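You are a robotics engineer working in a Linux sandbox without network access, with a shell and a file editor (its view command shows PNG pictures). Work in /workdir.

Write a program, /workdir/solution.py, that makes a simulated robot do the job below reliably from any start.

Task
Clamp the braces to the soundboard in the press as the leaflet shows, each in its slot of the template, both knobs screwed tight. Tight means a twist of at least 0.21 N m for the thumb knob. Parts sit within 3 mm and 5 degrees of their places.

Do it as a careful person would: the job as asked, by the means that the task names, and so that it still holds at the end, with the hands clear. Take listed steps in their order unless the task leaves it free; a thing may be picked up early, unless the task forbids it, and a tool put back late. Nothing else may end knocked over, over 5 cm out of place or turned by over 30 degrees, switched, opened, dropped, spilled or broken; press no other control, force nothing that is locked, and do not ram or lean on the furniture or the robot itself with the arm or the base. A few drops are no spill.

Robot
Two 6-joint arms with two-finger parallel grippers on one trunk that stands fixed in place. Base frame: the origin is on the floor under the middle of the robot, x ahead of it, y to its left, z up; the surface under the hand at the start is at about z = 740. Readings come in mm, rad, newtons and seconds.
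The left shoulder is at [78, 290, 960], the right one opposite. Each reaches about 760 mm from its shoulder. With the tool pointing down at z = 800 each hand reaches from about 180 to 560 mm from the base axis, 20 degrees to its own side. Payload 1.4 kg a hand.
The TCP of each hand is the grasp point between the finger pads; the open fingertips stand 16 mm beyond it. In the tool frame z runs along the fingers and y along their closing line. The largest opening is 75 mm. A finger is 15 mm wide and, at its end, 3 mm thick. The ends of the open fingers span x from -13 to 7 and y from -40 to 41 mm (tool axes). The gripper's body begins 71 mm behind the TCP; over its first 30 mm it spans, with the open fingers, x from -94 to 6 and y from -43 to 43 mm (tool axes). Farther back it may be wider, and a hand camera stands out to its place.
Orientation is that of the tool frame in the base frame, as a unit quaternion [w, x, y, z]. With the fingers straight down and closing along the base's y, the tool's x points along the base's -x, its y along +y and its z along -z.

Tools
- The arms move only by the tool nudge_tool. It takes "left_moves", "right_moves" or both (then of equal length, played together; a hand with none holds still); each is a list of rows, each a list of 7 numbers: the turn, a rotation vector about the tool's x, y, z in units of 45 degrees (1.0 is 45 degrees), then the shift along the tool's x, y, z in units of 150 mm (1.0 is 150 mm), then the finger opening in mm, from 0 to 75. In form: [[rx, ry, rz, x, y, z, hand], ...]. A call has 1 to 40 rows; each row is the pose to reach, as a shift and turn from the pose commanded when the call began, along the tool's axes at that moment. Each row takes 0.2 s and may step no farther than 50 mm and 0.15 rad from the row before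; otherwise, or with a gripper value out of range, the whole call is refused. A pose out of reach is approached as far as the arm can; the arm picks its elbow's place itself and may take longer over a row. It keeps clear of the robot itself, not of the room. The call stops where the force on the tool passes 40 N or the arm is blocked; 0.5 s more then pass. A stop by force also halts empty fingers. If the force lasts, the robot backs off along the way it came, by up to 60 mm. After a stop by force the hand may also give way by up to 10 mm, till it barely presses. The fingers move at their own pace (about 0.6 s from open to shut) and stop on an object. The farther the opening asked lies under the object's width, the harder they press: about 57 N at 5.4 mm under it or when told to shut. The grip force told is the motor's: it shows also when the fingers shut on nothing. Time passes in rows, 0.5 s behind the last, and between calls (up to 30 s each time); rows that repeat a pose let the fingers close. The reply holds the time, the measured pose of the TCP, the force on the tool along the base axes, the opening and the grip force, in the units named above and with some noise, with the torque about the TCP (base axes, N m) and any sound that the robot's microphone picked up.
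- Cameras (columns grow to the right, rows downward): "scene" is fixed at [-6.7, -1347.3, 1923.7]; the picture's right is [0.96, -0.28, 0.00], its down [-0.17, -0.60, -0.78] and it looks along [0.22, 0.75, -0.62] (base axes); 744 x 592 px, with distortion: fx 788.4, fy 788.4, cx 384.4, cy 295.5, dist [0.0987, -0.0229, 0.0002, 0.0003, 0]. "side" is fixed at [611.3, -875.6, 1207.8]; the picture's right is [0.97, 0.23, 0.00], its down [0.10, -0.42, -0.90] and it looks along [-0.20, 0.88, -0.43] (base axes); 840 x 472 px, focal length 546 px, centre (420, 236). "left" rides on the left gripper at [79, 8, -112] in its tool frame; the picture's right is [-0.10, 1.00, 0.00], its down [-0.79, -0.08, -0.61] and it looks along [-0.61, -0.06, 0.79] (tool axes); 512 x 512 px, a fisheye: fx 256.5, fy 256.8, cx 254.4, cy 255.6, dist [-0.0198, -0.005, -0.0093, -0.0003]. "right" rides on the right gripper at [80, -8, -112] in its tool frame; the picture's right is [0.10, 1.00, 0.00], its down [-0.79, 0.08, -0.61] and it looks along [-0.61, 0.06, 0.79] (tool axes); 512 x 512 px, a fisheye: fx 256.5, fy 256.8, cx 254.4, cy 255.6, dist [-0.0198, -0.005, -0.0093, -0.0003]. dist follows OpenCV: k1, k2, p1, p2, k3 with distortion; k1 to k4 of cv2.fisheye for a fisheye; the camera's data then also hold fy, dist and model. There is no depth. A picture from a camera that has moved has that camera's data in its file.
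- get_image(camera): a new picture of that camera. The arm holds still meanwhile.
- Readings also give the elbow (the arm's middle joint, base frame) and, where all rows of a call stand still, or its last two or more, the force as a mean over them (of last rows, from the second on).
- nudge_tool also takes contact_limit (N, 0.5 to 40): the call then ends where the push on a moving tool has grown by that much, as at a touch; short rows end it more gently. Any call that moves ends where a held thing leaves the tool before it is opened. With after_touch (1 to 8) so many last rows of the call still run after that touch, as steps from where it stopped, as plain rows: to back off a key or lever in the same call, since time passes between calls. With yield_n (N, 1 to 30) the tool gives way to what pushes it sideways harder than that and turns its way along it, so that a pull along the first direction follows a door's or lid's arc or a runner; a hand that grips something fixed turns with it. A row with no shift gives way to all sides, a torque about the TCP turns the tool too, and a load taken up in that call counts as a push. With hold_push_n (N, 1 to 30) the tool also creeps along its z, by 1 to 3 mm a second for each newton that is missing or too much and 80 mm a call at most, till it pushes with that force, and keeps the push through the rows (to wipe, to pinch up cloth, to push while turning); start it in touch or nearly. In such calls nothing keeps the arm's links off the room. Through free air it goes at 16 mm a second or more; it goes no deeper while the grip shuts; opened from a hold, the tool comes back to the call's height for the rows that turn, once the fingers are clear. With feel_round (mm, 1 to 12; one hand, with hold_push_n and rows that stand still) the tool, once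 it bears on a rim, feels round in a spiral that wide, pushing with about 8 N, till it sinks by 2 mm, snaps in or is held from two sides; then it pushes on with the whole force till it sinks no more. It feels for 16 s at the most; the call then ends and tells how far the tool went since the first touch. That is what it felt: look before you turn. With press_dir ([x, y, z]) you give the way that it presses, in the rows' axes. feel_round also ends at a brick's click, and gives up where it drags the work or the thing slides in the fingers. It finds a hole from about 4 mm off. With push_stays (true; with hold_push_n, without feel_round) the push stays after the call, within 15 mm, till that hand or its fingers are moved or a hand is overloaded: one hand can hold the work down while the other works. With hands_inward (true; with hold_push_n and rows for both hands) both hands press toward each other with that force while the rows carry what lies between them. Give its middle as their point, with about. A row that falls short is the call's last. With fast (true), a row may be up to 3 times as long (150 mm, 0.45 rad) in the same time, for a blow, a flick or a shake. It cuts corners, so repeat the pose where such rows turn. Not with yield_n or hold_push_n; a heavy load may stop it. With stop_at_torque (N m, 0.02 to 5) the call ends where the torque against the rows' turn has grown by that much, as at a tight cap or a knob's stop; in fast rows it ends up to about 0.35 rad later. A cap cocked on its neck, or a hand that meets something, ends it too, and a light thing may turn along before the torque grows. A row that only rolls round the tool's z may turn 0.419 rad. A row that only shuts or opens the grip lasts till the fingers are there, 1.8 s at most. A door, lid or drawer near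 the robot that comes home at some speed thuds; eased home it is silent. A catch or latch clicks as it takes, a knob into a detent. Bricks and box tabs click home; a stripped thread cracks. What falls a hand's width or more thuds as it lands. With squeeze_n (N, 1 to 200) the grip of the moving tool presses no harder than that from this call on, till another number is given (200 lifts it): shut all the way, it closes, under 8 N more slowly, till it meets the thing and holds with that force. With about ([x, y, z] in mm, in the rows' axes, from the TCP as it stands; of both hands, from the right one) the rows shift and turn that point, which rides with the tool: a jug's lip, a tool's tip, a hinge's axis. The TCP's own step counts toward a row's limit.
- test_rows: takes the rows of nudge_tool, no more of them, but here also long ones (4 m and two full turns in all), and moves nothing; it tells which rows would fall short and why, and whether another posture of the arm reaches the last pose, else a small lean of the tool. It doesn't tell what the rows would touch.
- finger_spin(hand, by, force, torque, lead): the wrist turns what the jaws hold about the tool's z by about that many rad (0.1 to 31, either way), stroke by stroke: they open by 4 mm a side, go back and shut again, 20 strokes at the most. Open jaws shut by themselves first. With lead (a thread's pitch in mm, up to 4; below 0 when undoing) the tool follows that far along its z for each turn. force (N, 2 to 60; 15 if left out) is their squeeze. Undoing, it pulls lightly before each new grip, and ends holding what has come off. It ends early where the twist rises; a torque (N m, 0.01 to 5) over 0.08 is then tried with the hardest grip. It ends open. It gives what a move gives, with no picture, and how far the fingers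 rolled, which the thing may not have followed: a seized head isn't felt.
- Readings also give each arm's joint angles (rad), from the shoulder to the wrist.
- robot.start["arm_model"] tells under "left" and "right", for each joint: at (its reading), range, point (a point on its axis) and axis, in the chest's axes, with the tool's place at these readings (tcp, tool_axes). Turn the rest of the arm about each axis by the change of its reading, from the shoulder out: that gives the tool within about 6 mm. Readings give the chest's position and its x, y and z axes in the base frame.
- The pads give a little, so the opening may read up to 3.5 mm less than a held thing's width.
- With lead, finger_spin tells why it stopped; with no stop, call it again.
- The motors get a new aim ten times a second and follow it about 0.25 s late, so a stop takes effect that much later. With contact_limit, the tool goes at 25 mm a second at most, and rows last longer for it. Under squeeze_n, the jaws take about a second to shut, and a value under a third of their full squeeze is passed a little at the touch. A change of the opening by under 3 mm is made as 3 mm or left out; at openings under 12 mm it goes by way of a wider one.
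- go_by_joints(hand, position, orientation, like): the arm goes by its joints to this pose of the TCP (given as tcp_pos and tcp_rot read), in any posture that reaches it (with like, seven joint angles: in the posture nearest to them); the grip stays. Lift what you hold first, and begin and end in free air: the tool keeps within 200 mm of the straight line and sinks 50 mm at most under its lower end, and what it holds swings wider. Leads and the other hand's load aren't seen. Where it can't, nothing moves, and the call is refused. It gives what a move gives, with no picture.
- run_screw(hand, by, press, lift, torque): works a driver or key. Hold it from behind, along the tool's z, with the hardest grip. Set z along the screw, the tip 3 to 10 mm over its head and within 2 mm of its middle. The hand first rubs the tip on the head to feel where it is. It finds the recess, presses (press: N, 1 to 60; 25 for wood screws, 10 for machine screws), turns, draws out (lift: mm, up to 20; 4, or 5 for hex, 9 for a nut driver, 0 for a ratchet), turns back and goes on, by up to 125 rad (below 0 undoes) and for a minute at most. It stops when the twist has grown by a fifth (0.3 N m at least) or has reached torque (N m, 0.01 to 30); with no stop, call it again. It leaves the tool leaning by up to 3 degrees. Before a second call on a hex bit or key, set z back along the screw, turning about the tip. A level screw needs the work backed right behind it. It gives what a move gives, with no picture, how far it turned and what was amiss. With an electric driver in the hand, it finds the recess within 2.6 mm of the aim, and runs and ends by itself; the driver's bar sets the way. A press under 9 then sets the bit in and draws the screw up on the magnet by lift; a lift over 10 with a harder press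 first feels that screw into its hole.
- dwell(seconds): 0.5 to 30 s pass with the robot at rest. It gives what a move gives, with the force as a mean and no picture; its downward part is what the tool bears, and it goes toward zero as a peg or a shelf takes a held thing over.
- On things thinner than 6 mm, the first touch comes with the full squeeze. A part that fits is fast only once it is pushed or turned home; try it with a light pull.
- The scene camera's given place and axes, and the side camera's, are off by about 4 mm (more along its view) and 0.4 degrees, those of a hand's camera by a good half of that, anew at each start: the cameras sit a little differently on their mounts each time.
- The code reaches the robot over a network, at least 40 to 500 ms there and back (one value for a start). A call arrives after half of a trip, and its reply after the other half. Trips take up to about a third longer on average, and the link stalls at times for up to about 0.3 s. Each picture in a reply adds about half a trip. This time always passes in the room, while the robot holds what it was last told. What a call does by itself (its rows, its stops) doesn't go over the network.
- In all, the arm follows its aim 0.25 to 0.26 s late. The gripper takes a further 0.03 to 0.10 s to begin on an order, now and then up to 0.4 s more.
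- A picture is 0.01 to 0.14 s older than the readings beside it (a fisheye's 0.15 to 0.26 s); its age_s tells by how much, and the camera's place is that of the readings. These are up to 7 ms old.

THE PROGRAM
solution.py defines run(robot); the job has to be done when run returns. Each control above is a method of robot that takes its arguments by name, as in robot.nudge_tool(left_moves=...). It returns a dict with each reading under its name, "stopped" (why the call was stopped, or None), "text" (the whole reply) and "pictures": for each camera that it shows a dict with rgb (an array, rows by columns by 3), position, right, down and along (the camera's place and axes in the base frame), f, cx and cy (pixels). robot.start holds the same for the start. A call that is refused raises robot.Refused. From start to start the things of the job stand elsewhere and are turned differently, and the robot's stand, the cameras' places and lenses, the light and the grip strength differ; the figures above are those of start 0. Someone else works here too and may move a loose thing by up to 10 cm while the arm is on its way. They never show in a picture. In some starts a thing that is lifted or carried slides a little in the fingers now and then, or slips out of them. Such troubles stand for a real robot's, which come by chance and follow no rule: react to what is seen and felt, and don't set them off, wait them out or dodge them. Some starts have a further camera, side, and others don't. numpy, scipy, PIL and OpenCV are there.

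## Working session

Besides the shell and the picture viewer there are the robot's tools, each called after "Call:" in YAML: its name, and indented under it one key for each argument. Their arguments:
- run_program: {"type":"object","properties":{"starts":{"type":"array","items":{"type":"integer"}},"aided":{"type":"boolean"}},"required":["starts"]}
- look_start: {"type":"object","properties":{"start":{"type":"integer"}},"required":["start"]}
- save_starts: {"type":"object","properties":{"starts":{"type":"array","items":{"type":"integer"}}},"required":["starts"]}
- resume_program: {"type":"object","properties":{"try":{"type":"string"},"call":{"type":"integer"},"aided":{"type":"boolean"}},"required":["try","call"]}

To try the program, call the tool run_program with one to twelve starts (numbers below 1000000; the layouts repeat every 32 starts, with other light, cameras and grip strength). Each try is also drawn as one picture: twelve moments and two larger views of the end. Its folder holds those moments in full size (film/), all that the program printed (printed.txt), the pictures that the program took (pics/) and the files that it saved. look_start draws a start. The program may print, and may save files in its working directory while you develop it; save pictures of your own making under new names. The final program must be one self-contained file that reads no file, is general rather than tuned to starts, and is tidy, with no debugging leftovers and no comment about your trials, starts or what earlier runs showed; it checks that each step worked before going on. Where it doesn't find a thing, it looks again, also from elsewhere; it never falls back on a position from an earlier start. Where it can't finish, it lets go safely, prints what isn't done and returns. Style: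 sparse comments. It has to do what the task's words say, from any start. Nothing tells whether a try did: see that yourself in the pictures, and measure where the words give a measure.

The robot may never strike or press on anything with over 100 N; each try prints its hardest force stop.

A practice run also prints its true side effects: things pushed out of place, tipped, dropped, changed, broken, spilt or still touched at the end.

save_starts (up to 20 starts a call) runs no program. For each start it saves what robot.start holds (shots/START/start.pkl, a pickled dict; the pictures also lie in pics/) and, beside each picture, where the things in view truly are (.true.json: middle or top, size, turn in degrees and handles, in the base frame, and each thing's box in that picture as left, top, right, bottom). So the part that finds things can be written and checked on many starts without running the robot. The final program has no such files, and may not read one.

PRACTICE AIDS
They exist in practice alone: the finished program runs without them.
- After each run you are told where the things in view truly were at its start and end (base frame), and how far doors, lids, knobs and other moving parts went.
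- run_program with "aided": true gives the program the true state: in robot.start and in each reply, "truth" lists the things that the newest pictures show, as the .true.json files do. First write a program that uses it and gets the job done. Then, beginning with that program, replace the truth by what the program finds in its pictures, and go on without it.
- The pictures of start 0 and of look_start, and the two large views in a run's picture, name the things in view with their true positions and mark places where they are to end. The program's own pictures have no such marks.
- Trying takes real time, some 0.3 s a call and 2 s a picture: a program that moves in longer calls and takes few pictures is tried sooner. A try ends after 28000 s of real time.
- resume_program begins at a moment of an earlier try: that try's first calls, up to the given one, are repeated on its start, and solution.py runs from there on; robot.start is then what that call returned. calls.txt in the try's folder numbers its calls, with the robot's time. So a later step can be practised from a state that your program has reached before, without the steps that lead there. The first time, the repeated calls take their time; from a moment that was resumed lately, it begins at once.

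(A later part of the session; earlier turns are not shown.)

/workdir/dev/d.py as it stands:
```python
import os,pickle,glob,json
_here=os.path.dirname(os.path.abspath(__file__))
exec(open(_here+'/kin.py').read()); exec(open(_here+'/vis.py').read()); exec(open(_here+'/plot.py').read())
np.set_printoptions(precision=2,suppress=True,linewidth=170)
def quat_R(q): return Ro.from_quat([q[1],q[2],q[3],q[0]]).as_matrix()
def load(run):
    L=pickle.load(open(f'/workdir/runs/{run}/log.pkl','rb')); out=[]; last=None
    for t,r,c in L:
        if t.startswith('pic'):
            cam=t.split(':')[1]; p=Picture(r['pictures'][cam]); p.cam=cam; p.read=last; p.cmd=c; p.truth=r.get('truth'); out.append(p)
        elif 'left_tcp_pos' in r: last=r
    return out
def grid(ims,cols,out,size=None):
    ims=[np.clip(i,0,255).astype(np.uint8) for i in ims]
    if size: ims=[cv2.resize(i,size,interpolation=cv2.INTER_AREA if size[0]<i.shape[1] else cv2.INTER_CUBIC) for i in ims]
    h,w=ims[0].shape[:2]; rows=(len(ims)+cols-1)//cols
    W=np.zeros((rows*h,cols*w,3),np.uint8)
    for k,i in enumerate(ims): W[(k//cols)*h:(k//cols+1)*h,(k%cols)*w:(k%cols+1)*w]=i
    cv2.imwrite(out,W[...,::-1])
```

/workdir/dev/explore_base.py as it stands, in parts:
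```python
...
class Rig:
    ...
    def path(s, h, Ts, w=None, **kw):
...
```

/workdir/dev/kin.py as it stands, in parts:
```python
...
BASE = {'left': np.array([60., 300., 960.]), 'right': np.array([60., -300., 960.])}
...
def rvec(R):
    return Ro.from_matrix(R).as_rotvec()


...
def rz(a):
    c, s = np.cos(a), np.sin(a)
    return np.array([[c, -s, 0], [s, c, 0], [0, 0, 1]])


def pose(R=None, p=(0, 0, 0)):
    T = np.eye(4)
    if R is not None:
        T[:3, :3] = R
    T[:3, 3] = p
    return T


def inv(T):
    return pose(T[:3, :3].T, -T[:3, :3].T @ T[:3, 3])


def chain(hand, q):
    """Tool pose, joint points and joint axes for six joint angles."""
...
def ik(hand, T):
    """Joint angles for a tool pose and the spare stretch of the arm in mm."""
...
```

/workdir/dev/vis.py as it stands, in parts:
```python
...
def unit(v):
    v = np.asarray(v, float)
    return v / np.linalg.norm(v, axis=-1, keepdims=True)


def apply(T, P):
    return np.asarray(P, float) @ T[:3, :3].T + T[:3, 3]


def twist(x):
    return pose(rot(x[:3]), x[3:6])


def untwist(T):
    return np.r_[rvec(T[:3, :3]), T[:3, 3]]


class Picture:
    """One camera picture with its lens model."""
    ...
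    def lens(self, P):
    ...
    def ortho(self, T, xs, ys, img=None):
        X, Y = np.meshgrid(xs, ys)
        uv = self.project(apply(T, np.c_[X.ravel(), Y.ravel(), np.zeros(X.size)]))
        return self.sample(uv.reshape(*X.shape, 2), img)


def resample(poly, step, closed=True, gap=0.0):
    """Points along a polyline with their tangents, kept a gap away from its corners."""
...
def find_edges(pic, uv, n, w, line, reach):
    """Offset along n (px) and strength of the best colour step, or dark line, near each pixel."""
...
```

View /workdir/v1.png

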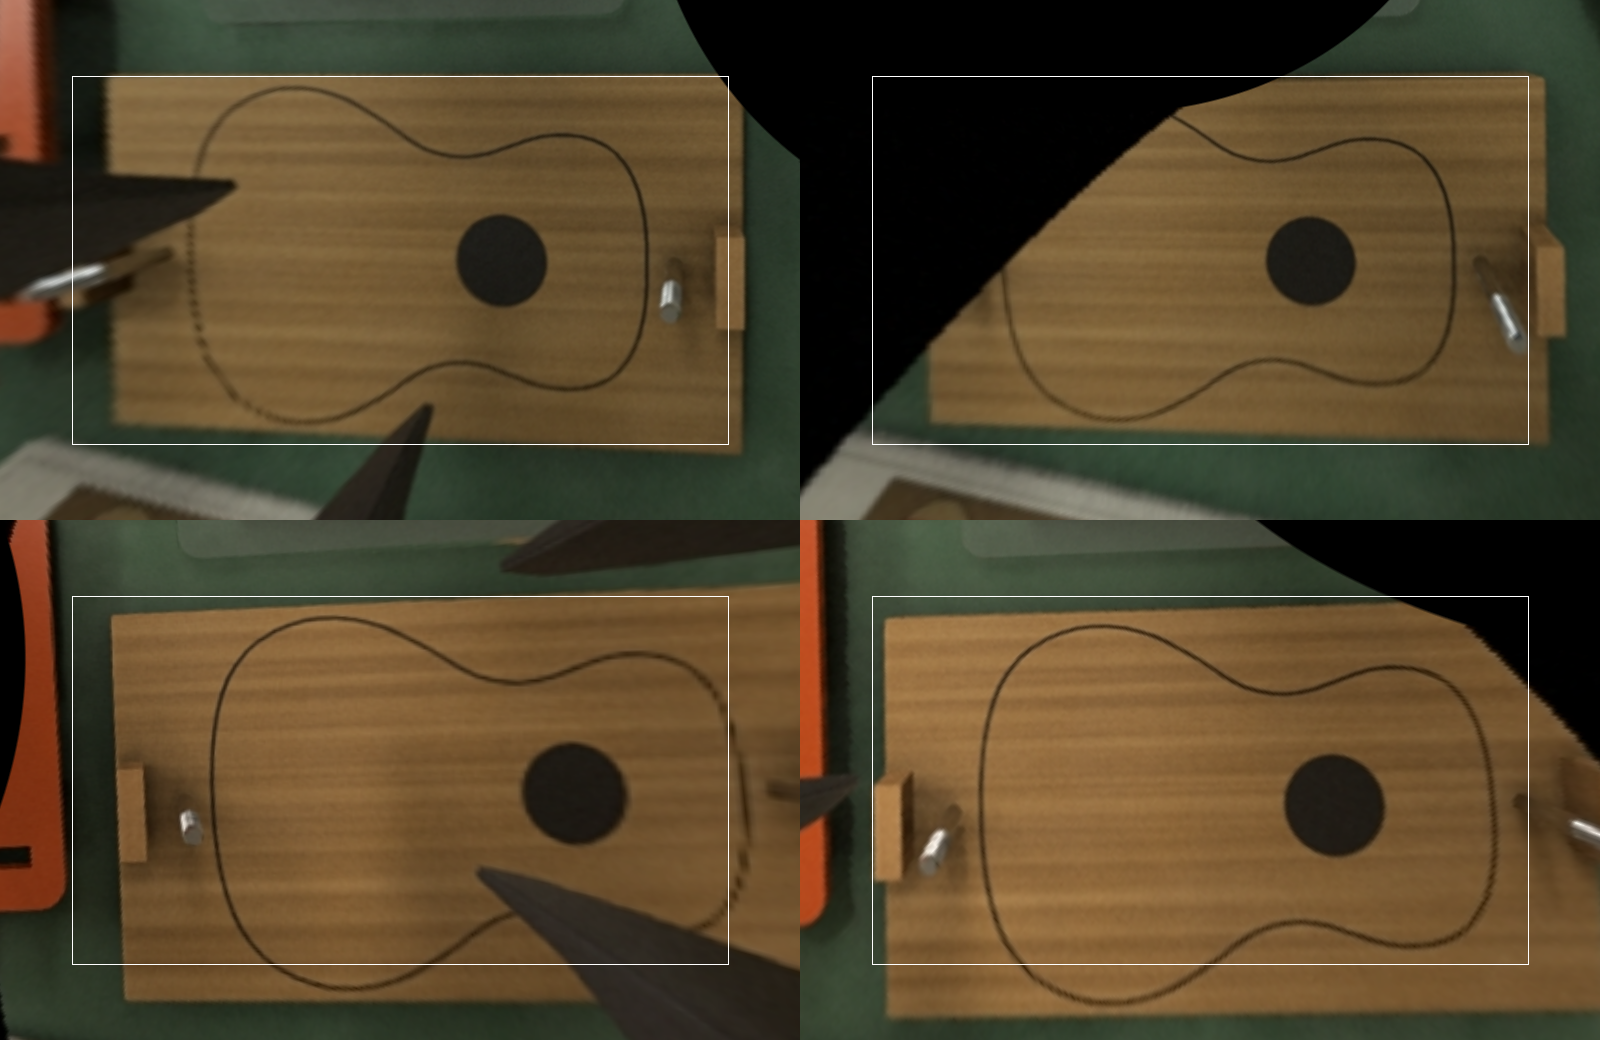

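```bash
cd /workdir; cat >> dev/vis.py <<'E'


class Edges:
    """Sample points on a body's edges: place, tangent, the two faces' normals, colour step and kind."""
    OUTLINE, MARK, LINE = 0, 1, 2

    def __init__(self, P, T, N1, N2, w, kind):
        n = len(P)
        self.P, self.T, self.N1, self.N2, self.w = (np.broadcast_to(np.asarray(a, float), (n, 3)).copy() for a in (P, T, N1, N2, w))
        self.kind = np.broadcast_to(kind, n).copy()

    def parts(self):
        return self.P, self.T, self.N1, self.N2, self.w, self.kind

    def __add__(self, other):
        return Edges(*(np.concatenate(ab) for ab in zip(self.parts(), other.parts())))

    def __getitem__(self, keep):
        return Edges(*(a[keep] for a in self.parts()))


def ring(poly, z, w, kind, step=3.0, up=1.0, gap=1.0):
    """Edges along a level polygon that has its matter on the left."""
    p, t = resample(poly, step, gap=gap)
    zero = np.zeros(len(p))
    return Edges(np.c_[p, zero + z], np.c_[t, zero], (0, 0, up), np.c_[t[:, 1], -t[:, 0], zero], w, kind)


def prism(poly, z0, z1, w, step=3.0):
    return ring(poly, z1, w, Edges.OUTLINE, step) + ring(poly, z0, w, Edges.OUTLINE, step, -1.0)


def rect(a, b, x=0.0, y=0.0, turn=0.0):
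    return np.array([[-a, -b], [a, -b], [a, b], [-a, b]]) / 2 @ rz(turn)[:2, :2].T + [x, y]


def circle(r, x=0.0, y=0.0, n=48):
    a = np.arange(n) * 2 * np.pi / n
    return np.c_[x + r * np.cos(a), y + r * np.sin(a)]


def locate(pic, E, C):
    """Pixels, outward normals and pose derivatives of the edges that face a camera in whose frame the body lies at C."""
    eye = inv(C)[:3, 3] - E.P
    f1, f2 = (eye * E.N1).sum(1) > 0, (eye * E.N2).sum(1) > 0
    X = apply(C, E.P)
    uv = pic.lens(X)
    h, w = pic.free.shape
    seen = np.where(E.kind == Edges.OUTLINE, f1 != f2, f1) & (X[:, 2] > 15) & (uv.min(1) > 2) & (uv[:, 0] < w - 3) & (uv[:, 1] < h - 3)
    idx = np.flatnonzero(seen)
    X, uv = X[idx], uv[idx]
    D = np.stack([(pic.lens(X + e) - uv) / .01 for e in np.eye(3) * .01], 2) @ C[:3, :3]
    t = np.einsum('nij,nj->ni', D, E.T[idx])
    n = unit(t[:, ::-1] * [1, -1] + 1e-12)
    g = np.einsum('ni,nij->nj', n, D)
    out = E.N2[idx] + E.N1[idx] * (E.kind[idx] == Edges.OUTLINE)[:, None]
    sign = np.where((g * out).sum(1) < 0, -1.0, 1.0)[:, None]
    g = g * sign
    return idx, uv, n * sign, np.c_[np.cross(E.P[idx], g), g], np.linalg.norm(t, axis=1)


def measure(pic, E, C, reach, least=3.0):
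    idx, uv, n, J, scale = locate(pic, E, C)
    if not len(idx):
        return idx, np.zeros(0), np.zeros((0, 6)), np.zeros(0, bool), uv, n
    off, strength, free = find_edges(pic, uv, n, E.w[idx], E.kind[idx] == Edges.LINE, reach)
    return idx[free], off[free], J[free], strength[free] > least, uv[free], n[free]


def fit(pic, E, C, prior, reaches=(12, 6, 3, 2), C0=None):
    """Refines a body's pose in the camera's frame; prior is the information on a twist in the body's frame."""
    C0 = C if C0 is None else C0
    for reach in reaches:
        idx, off, J, found, _, _ = measure(pic, E, C, reach)
        x0, x = untwist(inv(C0) @ C), np.zeros(6)
        for soft in (reach * .6, reach * .3, reach * .2, max(reach * .12, .4)):
            r = off - J @ x
            wt = found / (1 + (r / soft) ** 2) ** 2 / max(soft, 1.0) ** 2
            H = (J.T * wt) @ J
            x = np.linalg.solve(H + prior, (J.T * wt) @ off - prior @ x0)
        C = C @ twist(x)
    good = found & (np.abs(off - J @ x) < 1.0)
    return C, H, int(good.sum()), len(good)
E
cat >> dev/d.py <<'E'
def draw(pic,items,k=2,reach=2):
    im=cv2.resize(np.clip(pic.img,0,255).astype(np.uint8),None,fx=k,fy=k,interpolation=cv2.INTER_CUBIC)
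    for E,C in items:
        idx,off,J,found,uv,n=measure(pic,E,C,reach)
        for p,o,f in zip(uv,off,found):
            cv2.circle(im,tuple(int(round(v*4)) for v in (p+.5)*k-.5),4,(0,255,0) if f and abs(o)<1 else (255,0,255),-1,cv2.LINE_AA,2)
    return im
def cam_prior(C,srot=.1,spos=15):
    A=adjoint(C); return A.T@np.diag([srot**-2]*3+[spos**-2]*3)@A
def adjoint(T):
    R,p=T[:3,:3],T[:3,3]; A=np.zeros((6,6)); A[:3,:3]=A[3:,3:]=R; A[3:,:3]=np.cross(p,R.T).T; return A
E
cat > t1.py <<'E'
import sys; sys.path.insert(0,'dev')
from d import *
P=load('004_start23'); masks=pickle.load(open('dev/masks75.pkl','rb'))
A=pose(rz(np.pi/2),(485,40,758))
E=prism(rect(328,184),-18,0,(1,-1,0),4)+ring(circle(23,44),0,(-.4,-.2,0),1)
ims=[];o=[]
for i in [0,7,20,33,35,43]:
    p=P[i];p.free=masks[p.cam]
    C=inv(p.T)@A
    C,H,g,n=fit(p,E,C,cam_prior(C),(35,25,15,10,6,3,2))
    print(i,g,n,np.degrees(rvec((A@inv(C))[:3,:3]@p.T[:3,:3].T)),(A@inv(C))[:3,3]-p.T[:3,3])
    p.T=A@inv(C)
    ims.append(p.ortho(A,np.arange(-200,200,.5),np.arange(130,-130,-.5)))
    cv2.rectangle(ims[-1],(72,76),(728,444),(255,255,255))
grid(ims,2,'v1.png')
E
python3 t1.py
```

```text
0 175 215 [-2.71 -0.96 -0.37] [-1.82  4.46  5.59]
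7 262 277 [-2.99 -1.21  0.17] [-3.72  3.26 -8.29]
20 248 266 [-2.83 -1.41 -0.28] [-7.46  3.26 -0.18]
33 175 217 [-2.63 -0.57 -1.1 ] [-3.98  1.52  2.56]
35 232 273 [-3.06  3.11 -2.28] [ 3.33 -8.25 -4.33]
43 244 264 [-1.1   2.38 -1.65] [  1.71  -4.04 -10.87]
```

View /workdir/v1.png

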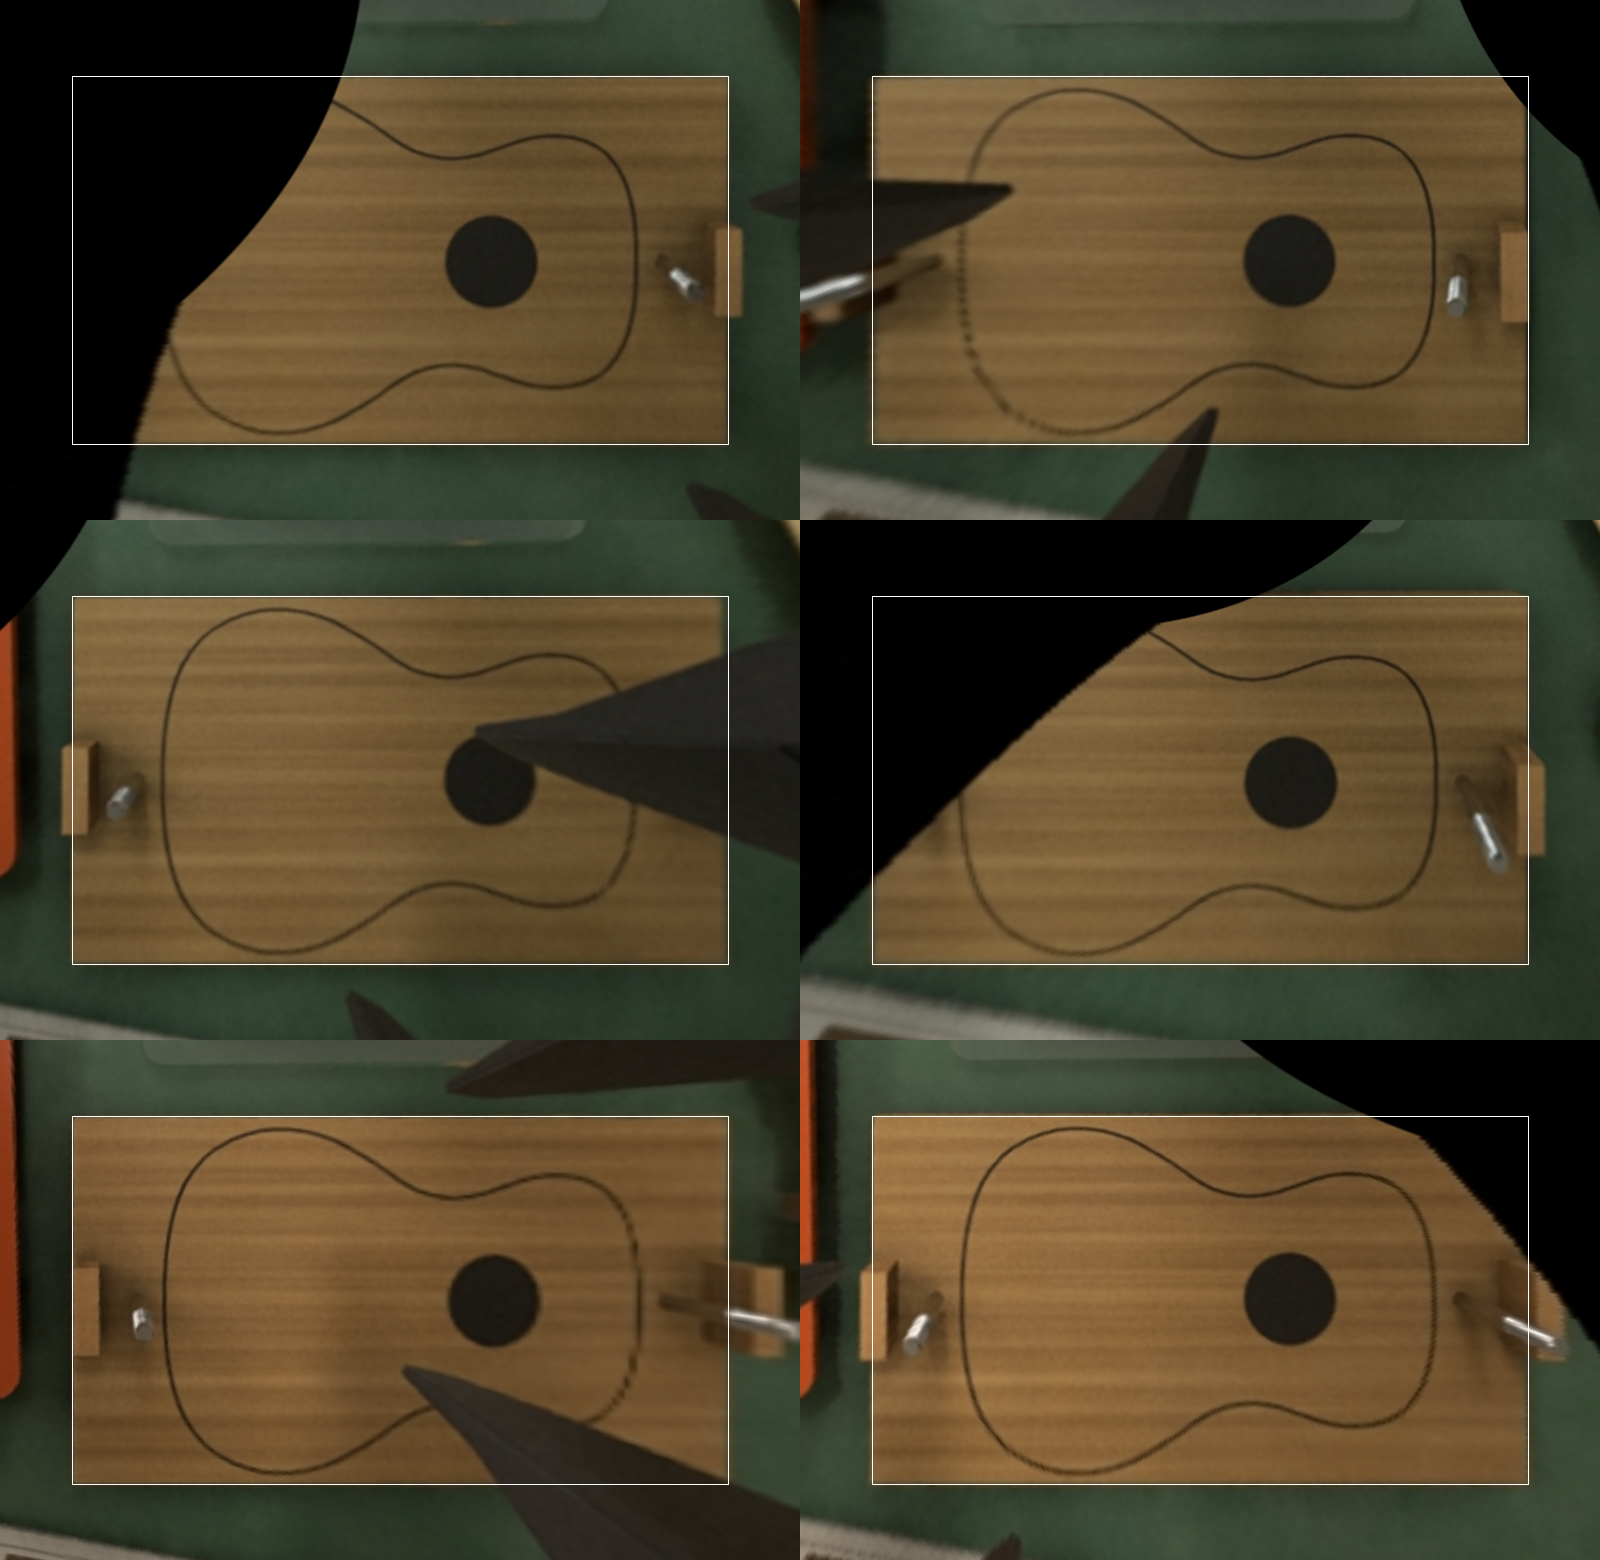

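```bash
cd /workdir; cat >> dev/d.py <<'E'
def bundle(build,par,free,obs,iters=(4,3,2,2),verbose=True):
    # obs: list of [pic, C]
    for reach in iters:
        E=build(par); dP=[]
        for k in free:
            p=dict(par); p[k]+=1e-3; E2=build(p)
            if len(E2.P)!=len(E.P): p[k]-=2e-3; E2=build(p); dP.append((E.P-E2.P)/1e-3)
            else: dP.append((E2.P-E.P)/1e-3)
        dP=np.stack(dP,2); H=np.eye(len(free))*1e-2; b=np.zeros(len(free)); rs=[]
        for o in obs:
            pic=o[0]
            o[1]=fit(pic,E,o[1],cam_prior(o[1]),(reach,2))[0]
            idx,off,J,found,uv,n=measure(pic,E,o[1],reach)
            S=np.einsum('ni,nik->nk',J[:,3:],dP[idx]); wt=found/(1+(off/(reach*.3))**2)**2
            Hp=(J.T*wt)@J+cam_prior(o[1]); B=(J.T*wt)@S
            H+=(S.T*wt)@S-B.T@np.linalg.solve(Hp,B); b+=(S.T*wt)@off-B.T@np.linalg.solve(Hp,(J.T*wt)@off)
            rs.append(off[found])
        x=np.linalg.solve(H,b)
        for k,v in zip(free,x): par[k]+=v
        if verbose: print('reach',reach,'mad',np.median(np.abs(np.concatenate(rs))).round(3),'step',np.abs(x).max().round(2))
    sd=np.sqrt(np.diag(np.linalg.inv(H)))*.25
    print({k:(round(float(par[k]),2),round(float(s),2)) for k,s in zip(free,sd)})
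    return par
from scipy.interpolate import CubicSpline
def bout(radii,n=180):
    r=np.r_[radii,radii[-2::-1]]; a=np.linspace(0,2*np.pi,n,endpoint=False)
    return CubicSpline(np.linspace(0,2*np.pi,len(r)),r,bc_type='periodic')(a)[:,None]*np.c_[np.cos(a),np.sin(a)]
E
cat > t1.py <<'E'
import sys; sys.path.insert(0,'dev')
from d import *
masks=pickle.load(open('dev/masks75.pkl','rb'))
A=pose(rz(np.pi/2),(485,40,758))
# rough outline from the rectified picture
pts=np.array([(636,262),(634,210),(625,175),(600,146),(553,135),(500,146),(452,158),(400,143),(340,107),(275,89),(220,106),(180,152),(165,210),(163,262)],float)
xy=np.c_[(pts[:,0]-400)/2,(261-pts[:,1])/2]; ang=np.abs(np.arctan2(xy[:,1],xy[:,0])); ang[0]=0; ang[-1]=np.pi
r0=CubicSpline(ang,np.linalg.norm(xy,axis=1),bc_type='clamped')(np.linspace(0,np.pi,25))
par={f'r{i}':r for i,r in enumerate(r0)}; par.update(W=184.,h=18.,cx=45.,cr=23.,L=328.)
def build(p):
    return prism(rect(p['L'],p['W']),-p['h'],0,(1,-1,0),4)+ring(circle(p['cr'],p['cx']),0,(-.4,-.2,0),1)+ring(bout([p[f'r{i}'] for i in range(25)]),0,(.4,.3,0),2)
obs=[]
E=build(par)
for run in ['004_start23','004_start2']:
    for i,p in enumerate(load(run)):
        if p.cam not in masks: continue
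        p.free=masks[p.cam]; C=inv(p.T)@A
        C,H,g,n=fit(p,E,C,cam_prior(C),(35,25,15,10,6,3,2))
        print(i,g,n,end=' | ')
        if g>.6*n and g>150: obs.append([p,C,run,i])
print(len(obs))
bundle(build,par,[k for k in par if k!='L'],obs,(5,4,3,2,2,2))
E=build(par)
pickle.dump((par,[(o[2],o[3],o[1]) for o in obs]),open('dev/press_ba.pkl','wb'))
grid([draw(o[0],[(E,o[1])])[::-1,::-1] for o in obs[5::16][:6]],3,'v1.png',(660,660))
E
time python3 t1.py
```

```text
0 326 384 | 1 423 483 | 2 436 477 | 3 436 474 | 4 408 467 | 5 440 476 | 6 438 477 | 7 455 503 | 8 456 516 | 9 450 519 | 10 413 448 | 11 460 498 | 12 418 478 | 13 425 481 | 14 394 463 | 15 430 492 | 16 445 500 | 17 421 482 | 18 436 471 | 19 389 441 | 20 452 480 | 21 345 350 | 22 472 518 | 23 505 539 | 24 432 474 | 25 156 360 | 26 477 514 | 27 347 372 | 28 432 472 | 29 156 191 | 30 49 61 | 31 138 275 | 32 407 469 | 33 349 396 | 34 437 482 | 35 429 480 | 36 500 529 | 37 498 532 | 38 491 527 | 39 439 495 | 40 460 510 | 41 282 306 | 42 416 442 | 43 462 500 | 44 413 430 | 45 453 474 | 46 459 495 | 47 448 481 | 48 448 481 | 49 451 484 | 50 462 497 | 51 448 463 | 52 305 332 | 53 370 400 | 54 407 474 | 55 387 400 | 56 443 483 | 57 450 502 | 58 417 439 | 59 292 299 | 60 350 356 | 61 309 330 | 62 251 282 | 63 78 103 | 64 483 523 | 65 239 255 | 66 503 519 | 67 266 306 | 0 292 352 | 1 443 492 | 2 427 464 | 3 416 461 | 4 395 441 | 5 419 460 | 6 424 463 | 7 456 496 | 8 426 497 | 9 443 507 | 10 441 492 | 11 432 476 | 12 377 427 | 13 383 431 | 14 368 429 | 15 396 462 | 16 398 455 | 17 414 472 | 18 446 499 | 19 363 421 | 20 459 499 | 21 360 367 | 22 466 501 | 23 506 539 | 24 400 446 | 25 308 355 | 26 451 491 | 27 273 296 | 28 377 424 | 29 136 169 | 30 45 57 | 31 221 267 | 32 367 442 | 33 324 373 | 34 451 488 | 35 455 493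 | 36 506 539 | 37 504 538 | 38 502 539 | 39 479 513 | 40 499 531 | 41 318 343 | 42 476 486 | 43 483 516 | 44 455 466 | 45 480 493 | 46 448 489 | 47 427 470 | 48 427 475 | 49 434 479 | 50 446 490 | 51 476 487 | 52 345 369 | 53 416 442 | 54 403 487 | 55 395 414 | 56 470 491 | 57 445 502 | 58 436 479 | 59 300 309 | 60 393 394 | 61 325 365 | 62 264 281 | 63 109 122 | 64 466 513 | 65 277 306 | 66 501 516 | 67 287 319 | 129
reach 5 mad 0.199 step 2.41
reach 4 mad 0.106 step 0.18
reach 3 mad 0.102 step 0.05
reach 2 mad 0.101 step 0.04
reach 2 mad 0.101 step 0.01
reach 2 mad 0.101 step 0.0
{'r0': (118.1, 0.02), 'r1': (118.76, 0.01), 'r2': (119.4, 0.01), 'r3': (118.77, 0.01), 'r4': (114.23, 0.01), 'r5': (102.81, 0.01), 'r6': (85.25, 0.02), 'r7': (67.84, 0.02), 'r8': (59.83, 0.02), 'r9': (56.1, 0.02), 'r10': (55.12, 0.02), 'r11': (56.05, 0.02), 'r12': (59.5, 0.02), 'r13': (66.14, 0.02), 'r14': (75.02, 0.02), 'r15': (86.44, 0.02), 'r16': (97.77, 0.02), 'r17': (107.75, 0.01), 'r18': (115.49, 0.01), 'r19': (120.84, 0.01), 'r20': (122.92, 0.01), 'r21': (122.27, 0.01), 'r22': (120.58, 0.01), 'r23': (119.16, 0.01), 'r24': (118.54, 0.02), 'W': (183.66, 0.01), 'h': (20.69, 0.03), 'cx': (46.01, 0.01), 'cr': (22.92, 0.0)}
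real	0m7.232s
user	0m6.829s
sys	0m0.574s
```

View /workdir/v1.png

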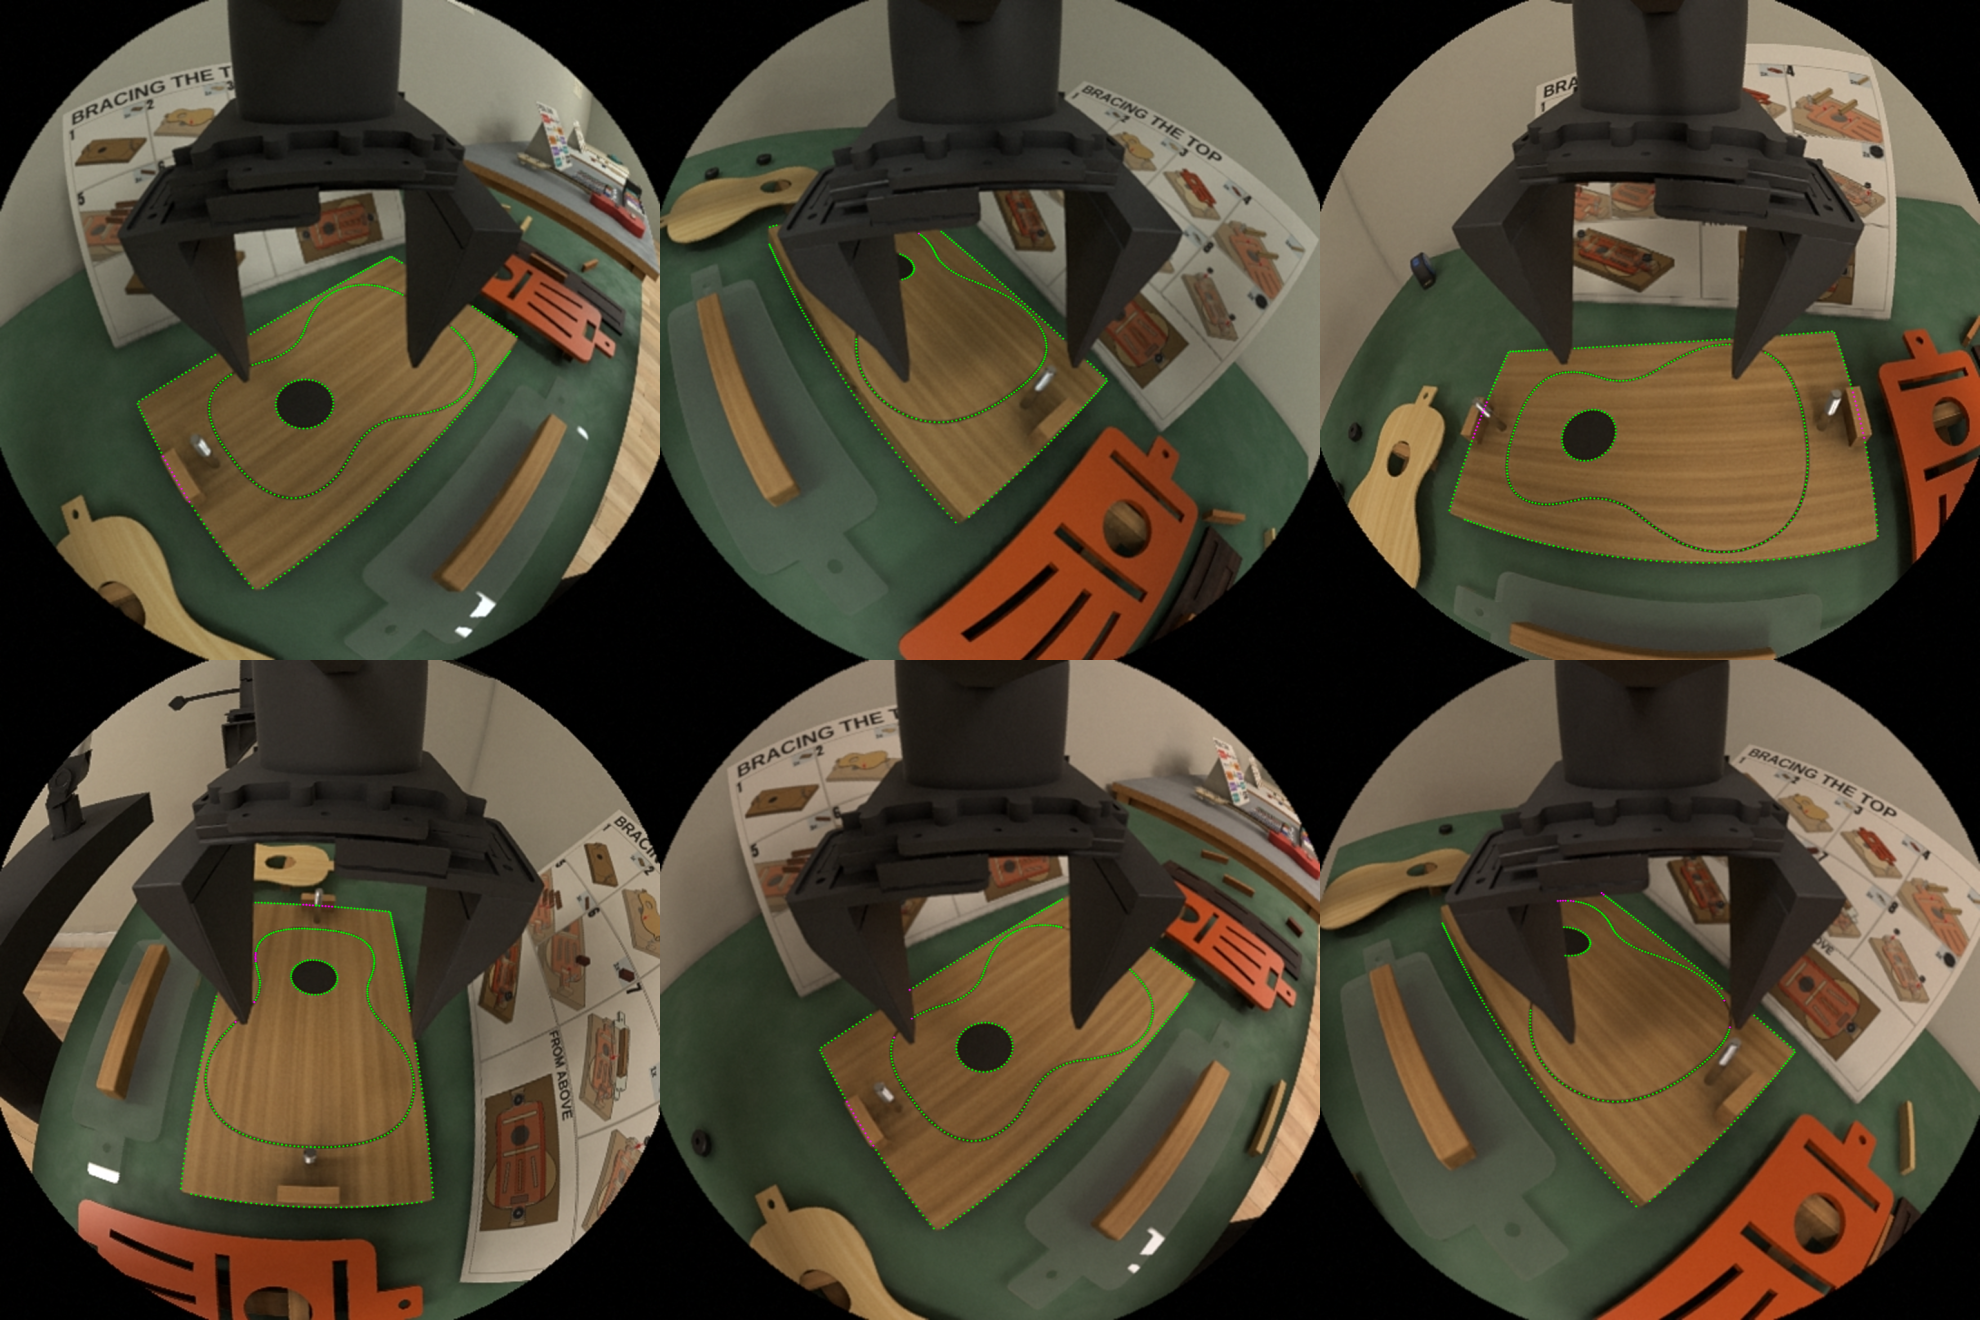

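```bash
cd /workdir; cat > t2.py <<'E'
import sys; sys.path.insert(0,'dev')
from d import *
MOUNT={}
for h in BASE:
    M=[]
    for s in range(32):
        d=pickle.load(open(f'shots/{s}/start.pkl','rb'))
        T=chain(h,np.array(d['arm_model'][h]['at'])[[0,1,3,4,5,6]])[0]
        M.append(inv(T)@Picture(d['pictures'][h]).told)
    M=np.array(M); MOUNT[h]=pose(Ro.from_matrix(M[:,:3,:3]).mean().as_matrix(),M[:,:3,3].mean(0))
    print(h,rvec(MOUNT[h][:3,:3]).tolist(),MOUNT[h][:3,3],M[:,:3,3].std(0),M[:,:3,:3].std(0).max())
pickle.dump(MOUNT,open('dev/mount.pkl','wb'))
par,obs=pickle.load(open('dev/press_ba.pkl','rb'))
A=pose(rz(np.pi/2),(485,40,761))
D={}
for run in ['004_start23','004_start2']:
    P=load(run)
    for r,i,C in obs:
        if r!=run: continue
        p=P[i];h=p.cam
        q=ik(h,p.told@inv(MOUNT[h]))[0]; qt=ik(h,A@inv(C)@inv(MOUNT[h]))[0]
        D.setdefault((run,h),[]).append((q,ik(h,p.cmd[h])[0],A@inv(C),i))
        if run=='004_start23' and h=='left': print(i,np.degrees(q).round(0),np.degrees(qt-q),np.degrees(q-ik(h,p.cmd[h])[0]),((A@inv(C)@inv(MOUNT[h]))-p.told@inv(MOUNT[h]))[:3,3])
pickle.dump(D,open('dev/armdata.pkl','wb'))
E
python3 t2.py
```

```text
left [-0.4965017493354756, -0.5478752234631528, 1.6022310852167605] [  79.52    7.64 -112.07] [0.7  0.67 0.16] 0.00099066845942466
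right [-0.5336224301474883, -0.48421213961948845, 1.415971062377038] [  79.71   -7.83 -112.16] [0.21 0.24 0.11] 0.0009576892624341997
0 [11. 32. 90. 48. 89. 83.] [-0.91 -2.29  3.28 -3.27 -2.64 -0.9 ] [ 0.12 -1.22 -0.51  0.67  0.6  -0.38] [-1.53 -0.29  5.  ]
1 [ 38.  40.  74.  44.  93. -89.] [-0.9  -2.68  4.61 -3.95 -3.28 -0.44] [-0.18 -0.74 -0.01  1.09 -0.37  0.73] [-3.08  0.79  0.19]
2 [25. 45. 64. 66. 90. -9.] [-0.56 -3.72  6.42 -5.53 -2.51 -0.44] [ 0.17 -1.27  1.03 -0.61  0.88 -0.43] [-2.71 -1.76 -1.05]
3 [24. 45. 63. 66. 91. -7.] [-0.54 -3.8   6.6  -5.64 -2.73 -0.52] [ 0.21 -0.78  0.79 -0.01 -0.34 -0.38] [-3.21 -2.36 -1.3 ]
4 [21. 45. 63. 66. 90. -8.] [-0.82 -4.08  7.24 -6.13 -2.46 -0.33] [-0.21  1.62  0.3   0.12  0.56  0.34] [-2.52  0.27 -1.78]
5 [28. 45. 63. 69. 90. -8.] [-0.4  -3.44  5.91 -5.13 -2.55 -0.23] [ 0.04  0.34  0.77 -1.09 -0.05 -0.4 ] [-3.08 -3.17 -1.21]
6 [24. 45. 63. 67. 89. -9.] [-0.82 -3.71  6.47 -5.36 -2.14 -0.2 ] [-0.37  1.18 -0.1   0.33  0.87  0.42] [-2.25  1.11 -1.14]
7 [ 27.  43.  69.  57.  81. -23.] [-0.82 -3.42  6.12 -5.41 -2.4  -0.28] [-0.15  1.09  0.19 -0.06  0.93  0.73] [-1.96  0.66 -0.29]
8 [11. 37. 83. 50. 83. 43.] [-0.91 -2.46  3.79 -3.61 -2.73 -0.9 ] [ 0.22  1.61 -0.54  0.38 -0.27 -0.55] [-1.68 -0.01  3.83]
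9 [ 19.  37.  77.  50.  76. -27.] [-1.08 -3.17  5.14 -4.53 -2.64 -0.45] [-0.33  1.22  1.04 -0.73  0.86  0.56] [-2.04  1.97  2.47]
10 [ 41.  55.  43.  74.  91. -69.] [-0.6  -4.24  8.08 -6.02 -3.07 -0.19] [ 0.16 -1.25  0.97 -0.85 -0.45  0.72] [-3.58 -1.74 -2.5 ]
11 [19. 24. 97. 37. 91. 67.] [-0.58 -2.27  2.97 -2.71 -2.58 -0.69] [ 0.28  1.08 -0.09  0.04 -0.11 -0.56] [-4.01 -1.61  5.27]
12 [ 32.  21. 114.  18.  95. -78.] [-0.87 -2.42  3.6  -3.39 -3.11 -0.41] [-0.3   1.33 -0.43  0.6  -0.35  0.68] [-4.8   0.21  0.92]
13 [ 32.  21. 115.  18.  95. -78.] [-0.81 -2.46  3.67 -3.57 -3.08 -0.6 ] [0.15 0.5  0.61 0.78 0.47 0.79] [-4.57 -0.34  1.29]
14 [ 31.  20. 115.  17.  95. -78.] [-0.57 -2.45  3.7  -3.66 -3.13 -0.63] [ 0.36  1.38  0.03  0.41 -0.22  0.71] [-5.21 -2.19  1.25]
15 [ 33.  20. 115.  17.  95. -80.] [-0.81 -2.4   3.72 -3.69 -2.98 -0.53] [-0.03  1.16 -0.09  0.44  0.48  0.77] [-4.48  0.15  1.02]
16 [ 33.  18. 115.  17.  95. -80.] [-0.57 -2.45  3.69 -3.73 -3.17 -0.68] [ 0.07  0.89  0.84 -0.98 -0.4  -0.5 ] [-5.08 -2.22  1.37]
17 [ 31.  39.  69.  46. 104. -25.] [-0.29 -3.56  6.16 -5.23 -2.74 -0.59] [ 0.41 -1.64  1.66 -0.87 -0.36 -0.39] [-4.83 -2.5  -0.52]
18 [ 36.  26.  93.  33.  87. -22.] [-0.37 -2.68  4.3  -3.98 -2.09 -0.35] [-0.11  0.73 -0.64  1.14  0.7  -0.53] [-4.59 -0.26  1.62]
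19 [ 30.  38.  75.  60.  95. -39.] [-0.44 -3.38  5.72 -5.21 -2.77 -0.21] [ 0.17 -1.41  1.55 -1.04 -0.62  0.72] [-4.22 -2.87 -2.64]
20 [30. 52. 51. 71. 91. 89.] [-0.41 -2.91  5.27 -4.19 -2.24 -0.37] [ 0.03 -1.74  1.91 -1.03  0.73 -0.58] [-2.49 -1.92  2.55]
21 [ 44.  43.  77.  42. 100.  94.] [-0.02 -1.69  3.42 -3.44 -2.05 -0.26] [ 0.24  1.16  0.92 -0.41 -0.3  -0.65] [-5.26 -3.2   0.84]
22 [ 29.  28.  93.  40.  85. -15.] [-0.33 -2.74  4.32 -4.13 -2.29 -0.24] [ 0.31  1.23 -0.24  0.14  0.75  0.97] [-4.36 -2.19  1.28]
23 [34. 45. 56. 64. 98. 28.] [-0.41 -3.72  6.58 -5.13 -2.29 -0.26] [ 0.06 -1.85  2.02 -1.01 -0.32 -0.34] [-3.87 -1.14  0.35]
24 [ 40.   9. 124.  32.  95. -63.] [-0.43 -2.56  3.12 -2.97 -2.6  -0.04] [-0.18  1.35 -1.12  0.93  0.78  0.75] [-5.34 -2.05 -0.75]
26 [ 32.  -4. 126.  34.  87. -62.] [-0.68 -3.16  3.12 -2.62 -2.68 -0.3 ] [-0.38 -0.81  1.45 -1.27  0.63  0.59] [-5.   -1.62  1.64]
27 [ 16.   6. 115.  54.  92. -90.] [-1.02 -2.96  3.22 -3.2  -3.35 -0.6 ] [ 0.41 -0.42  1.26 -1.17 -0.41  0.83] [-2.84 -3.66 -1.26]
28 [ 32.  10. 112.  45. 105. -38.] [-0.39 -2.91  3.47 -3.14 -2.71 -0.2 ] [-0.18 -0.56  1.24  0.32 -0.73 -0.62] [-5.36 -2.59 -2.25]
29 [-7. 25. 92. 54. 91. 55.] [-1.24 -2.88  3.84 -3.84 -2.92 -1.  ] [-0.09 -1.12  1.17 -0.57  0.54 -0.82] [-1.24  0.22  3.83]
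32 [ 28.  34.  90.  40.  88. -36.] [-0.55 -2.87  4.96 -4.93 -2.5  -0.47] [-0.2  -1.3   1.63  0.12  0.17 -0.85] [-3.43 -1.47 -0.23]
33 [ 19.  24. 101.  32. 103.  53.] [-0.5  -2.3   3.24 -3.13 -2.71 -0.73] [ 0.12  0.89 -0.2   0.42 -0.68 -0.7 ] [-3.92 -2.8   3.12]
```

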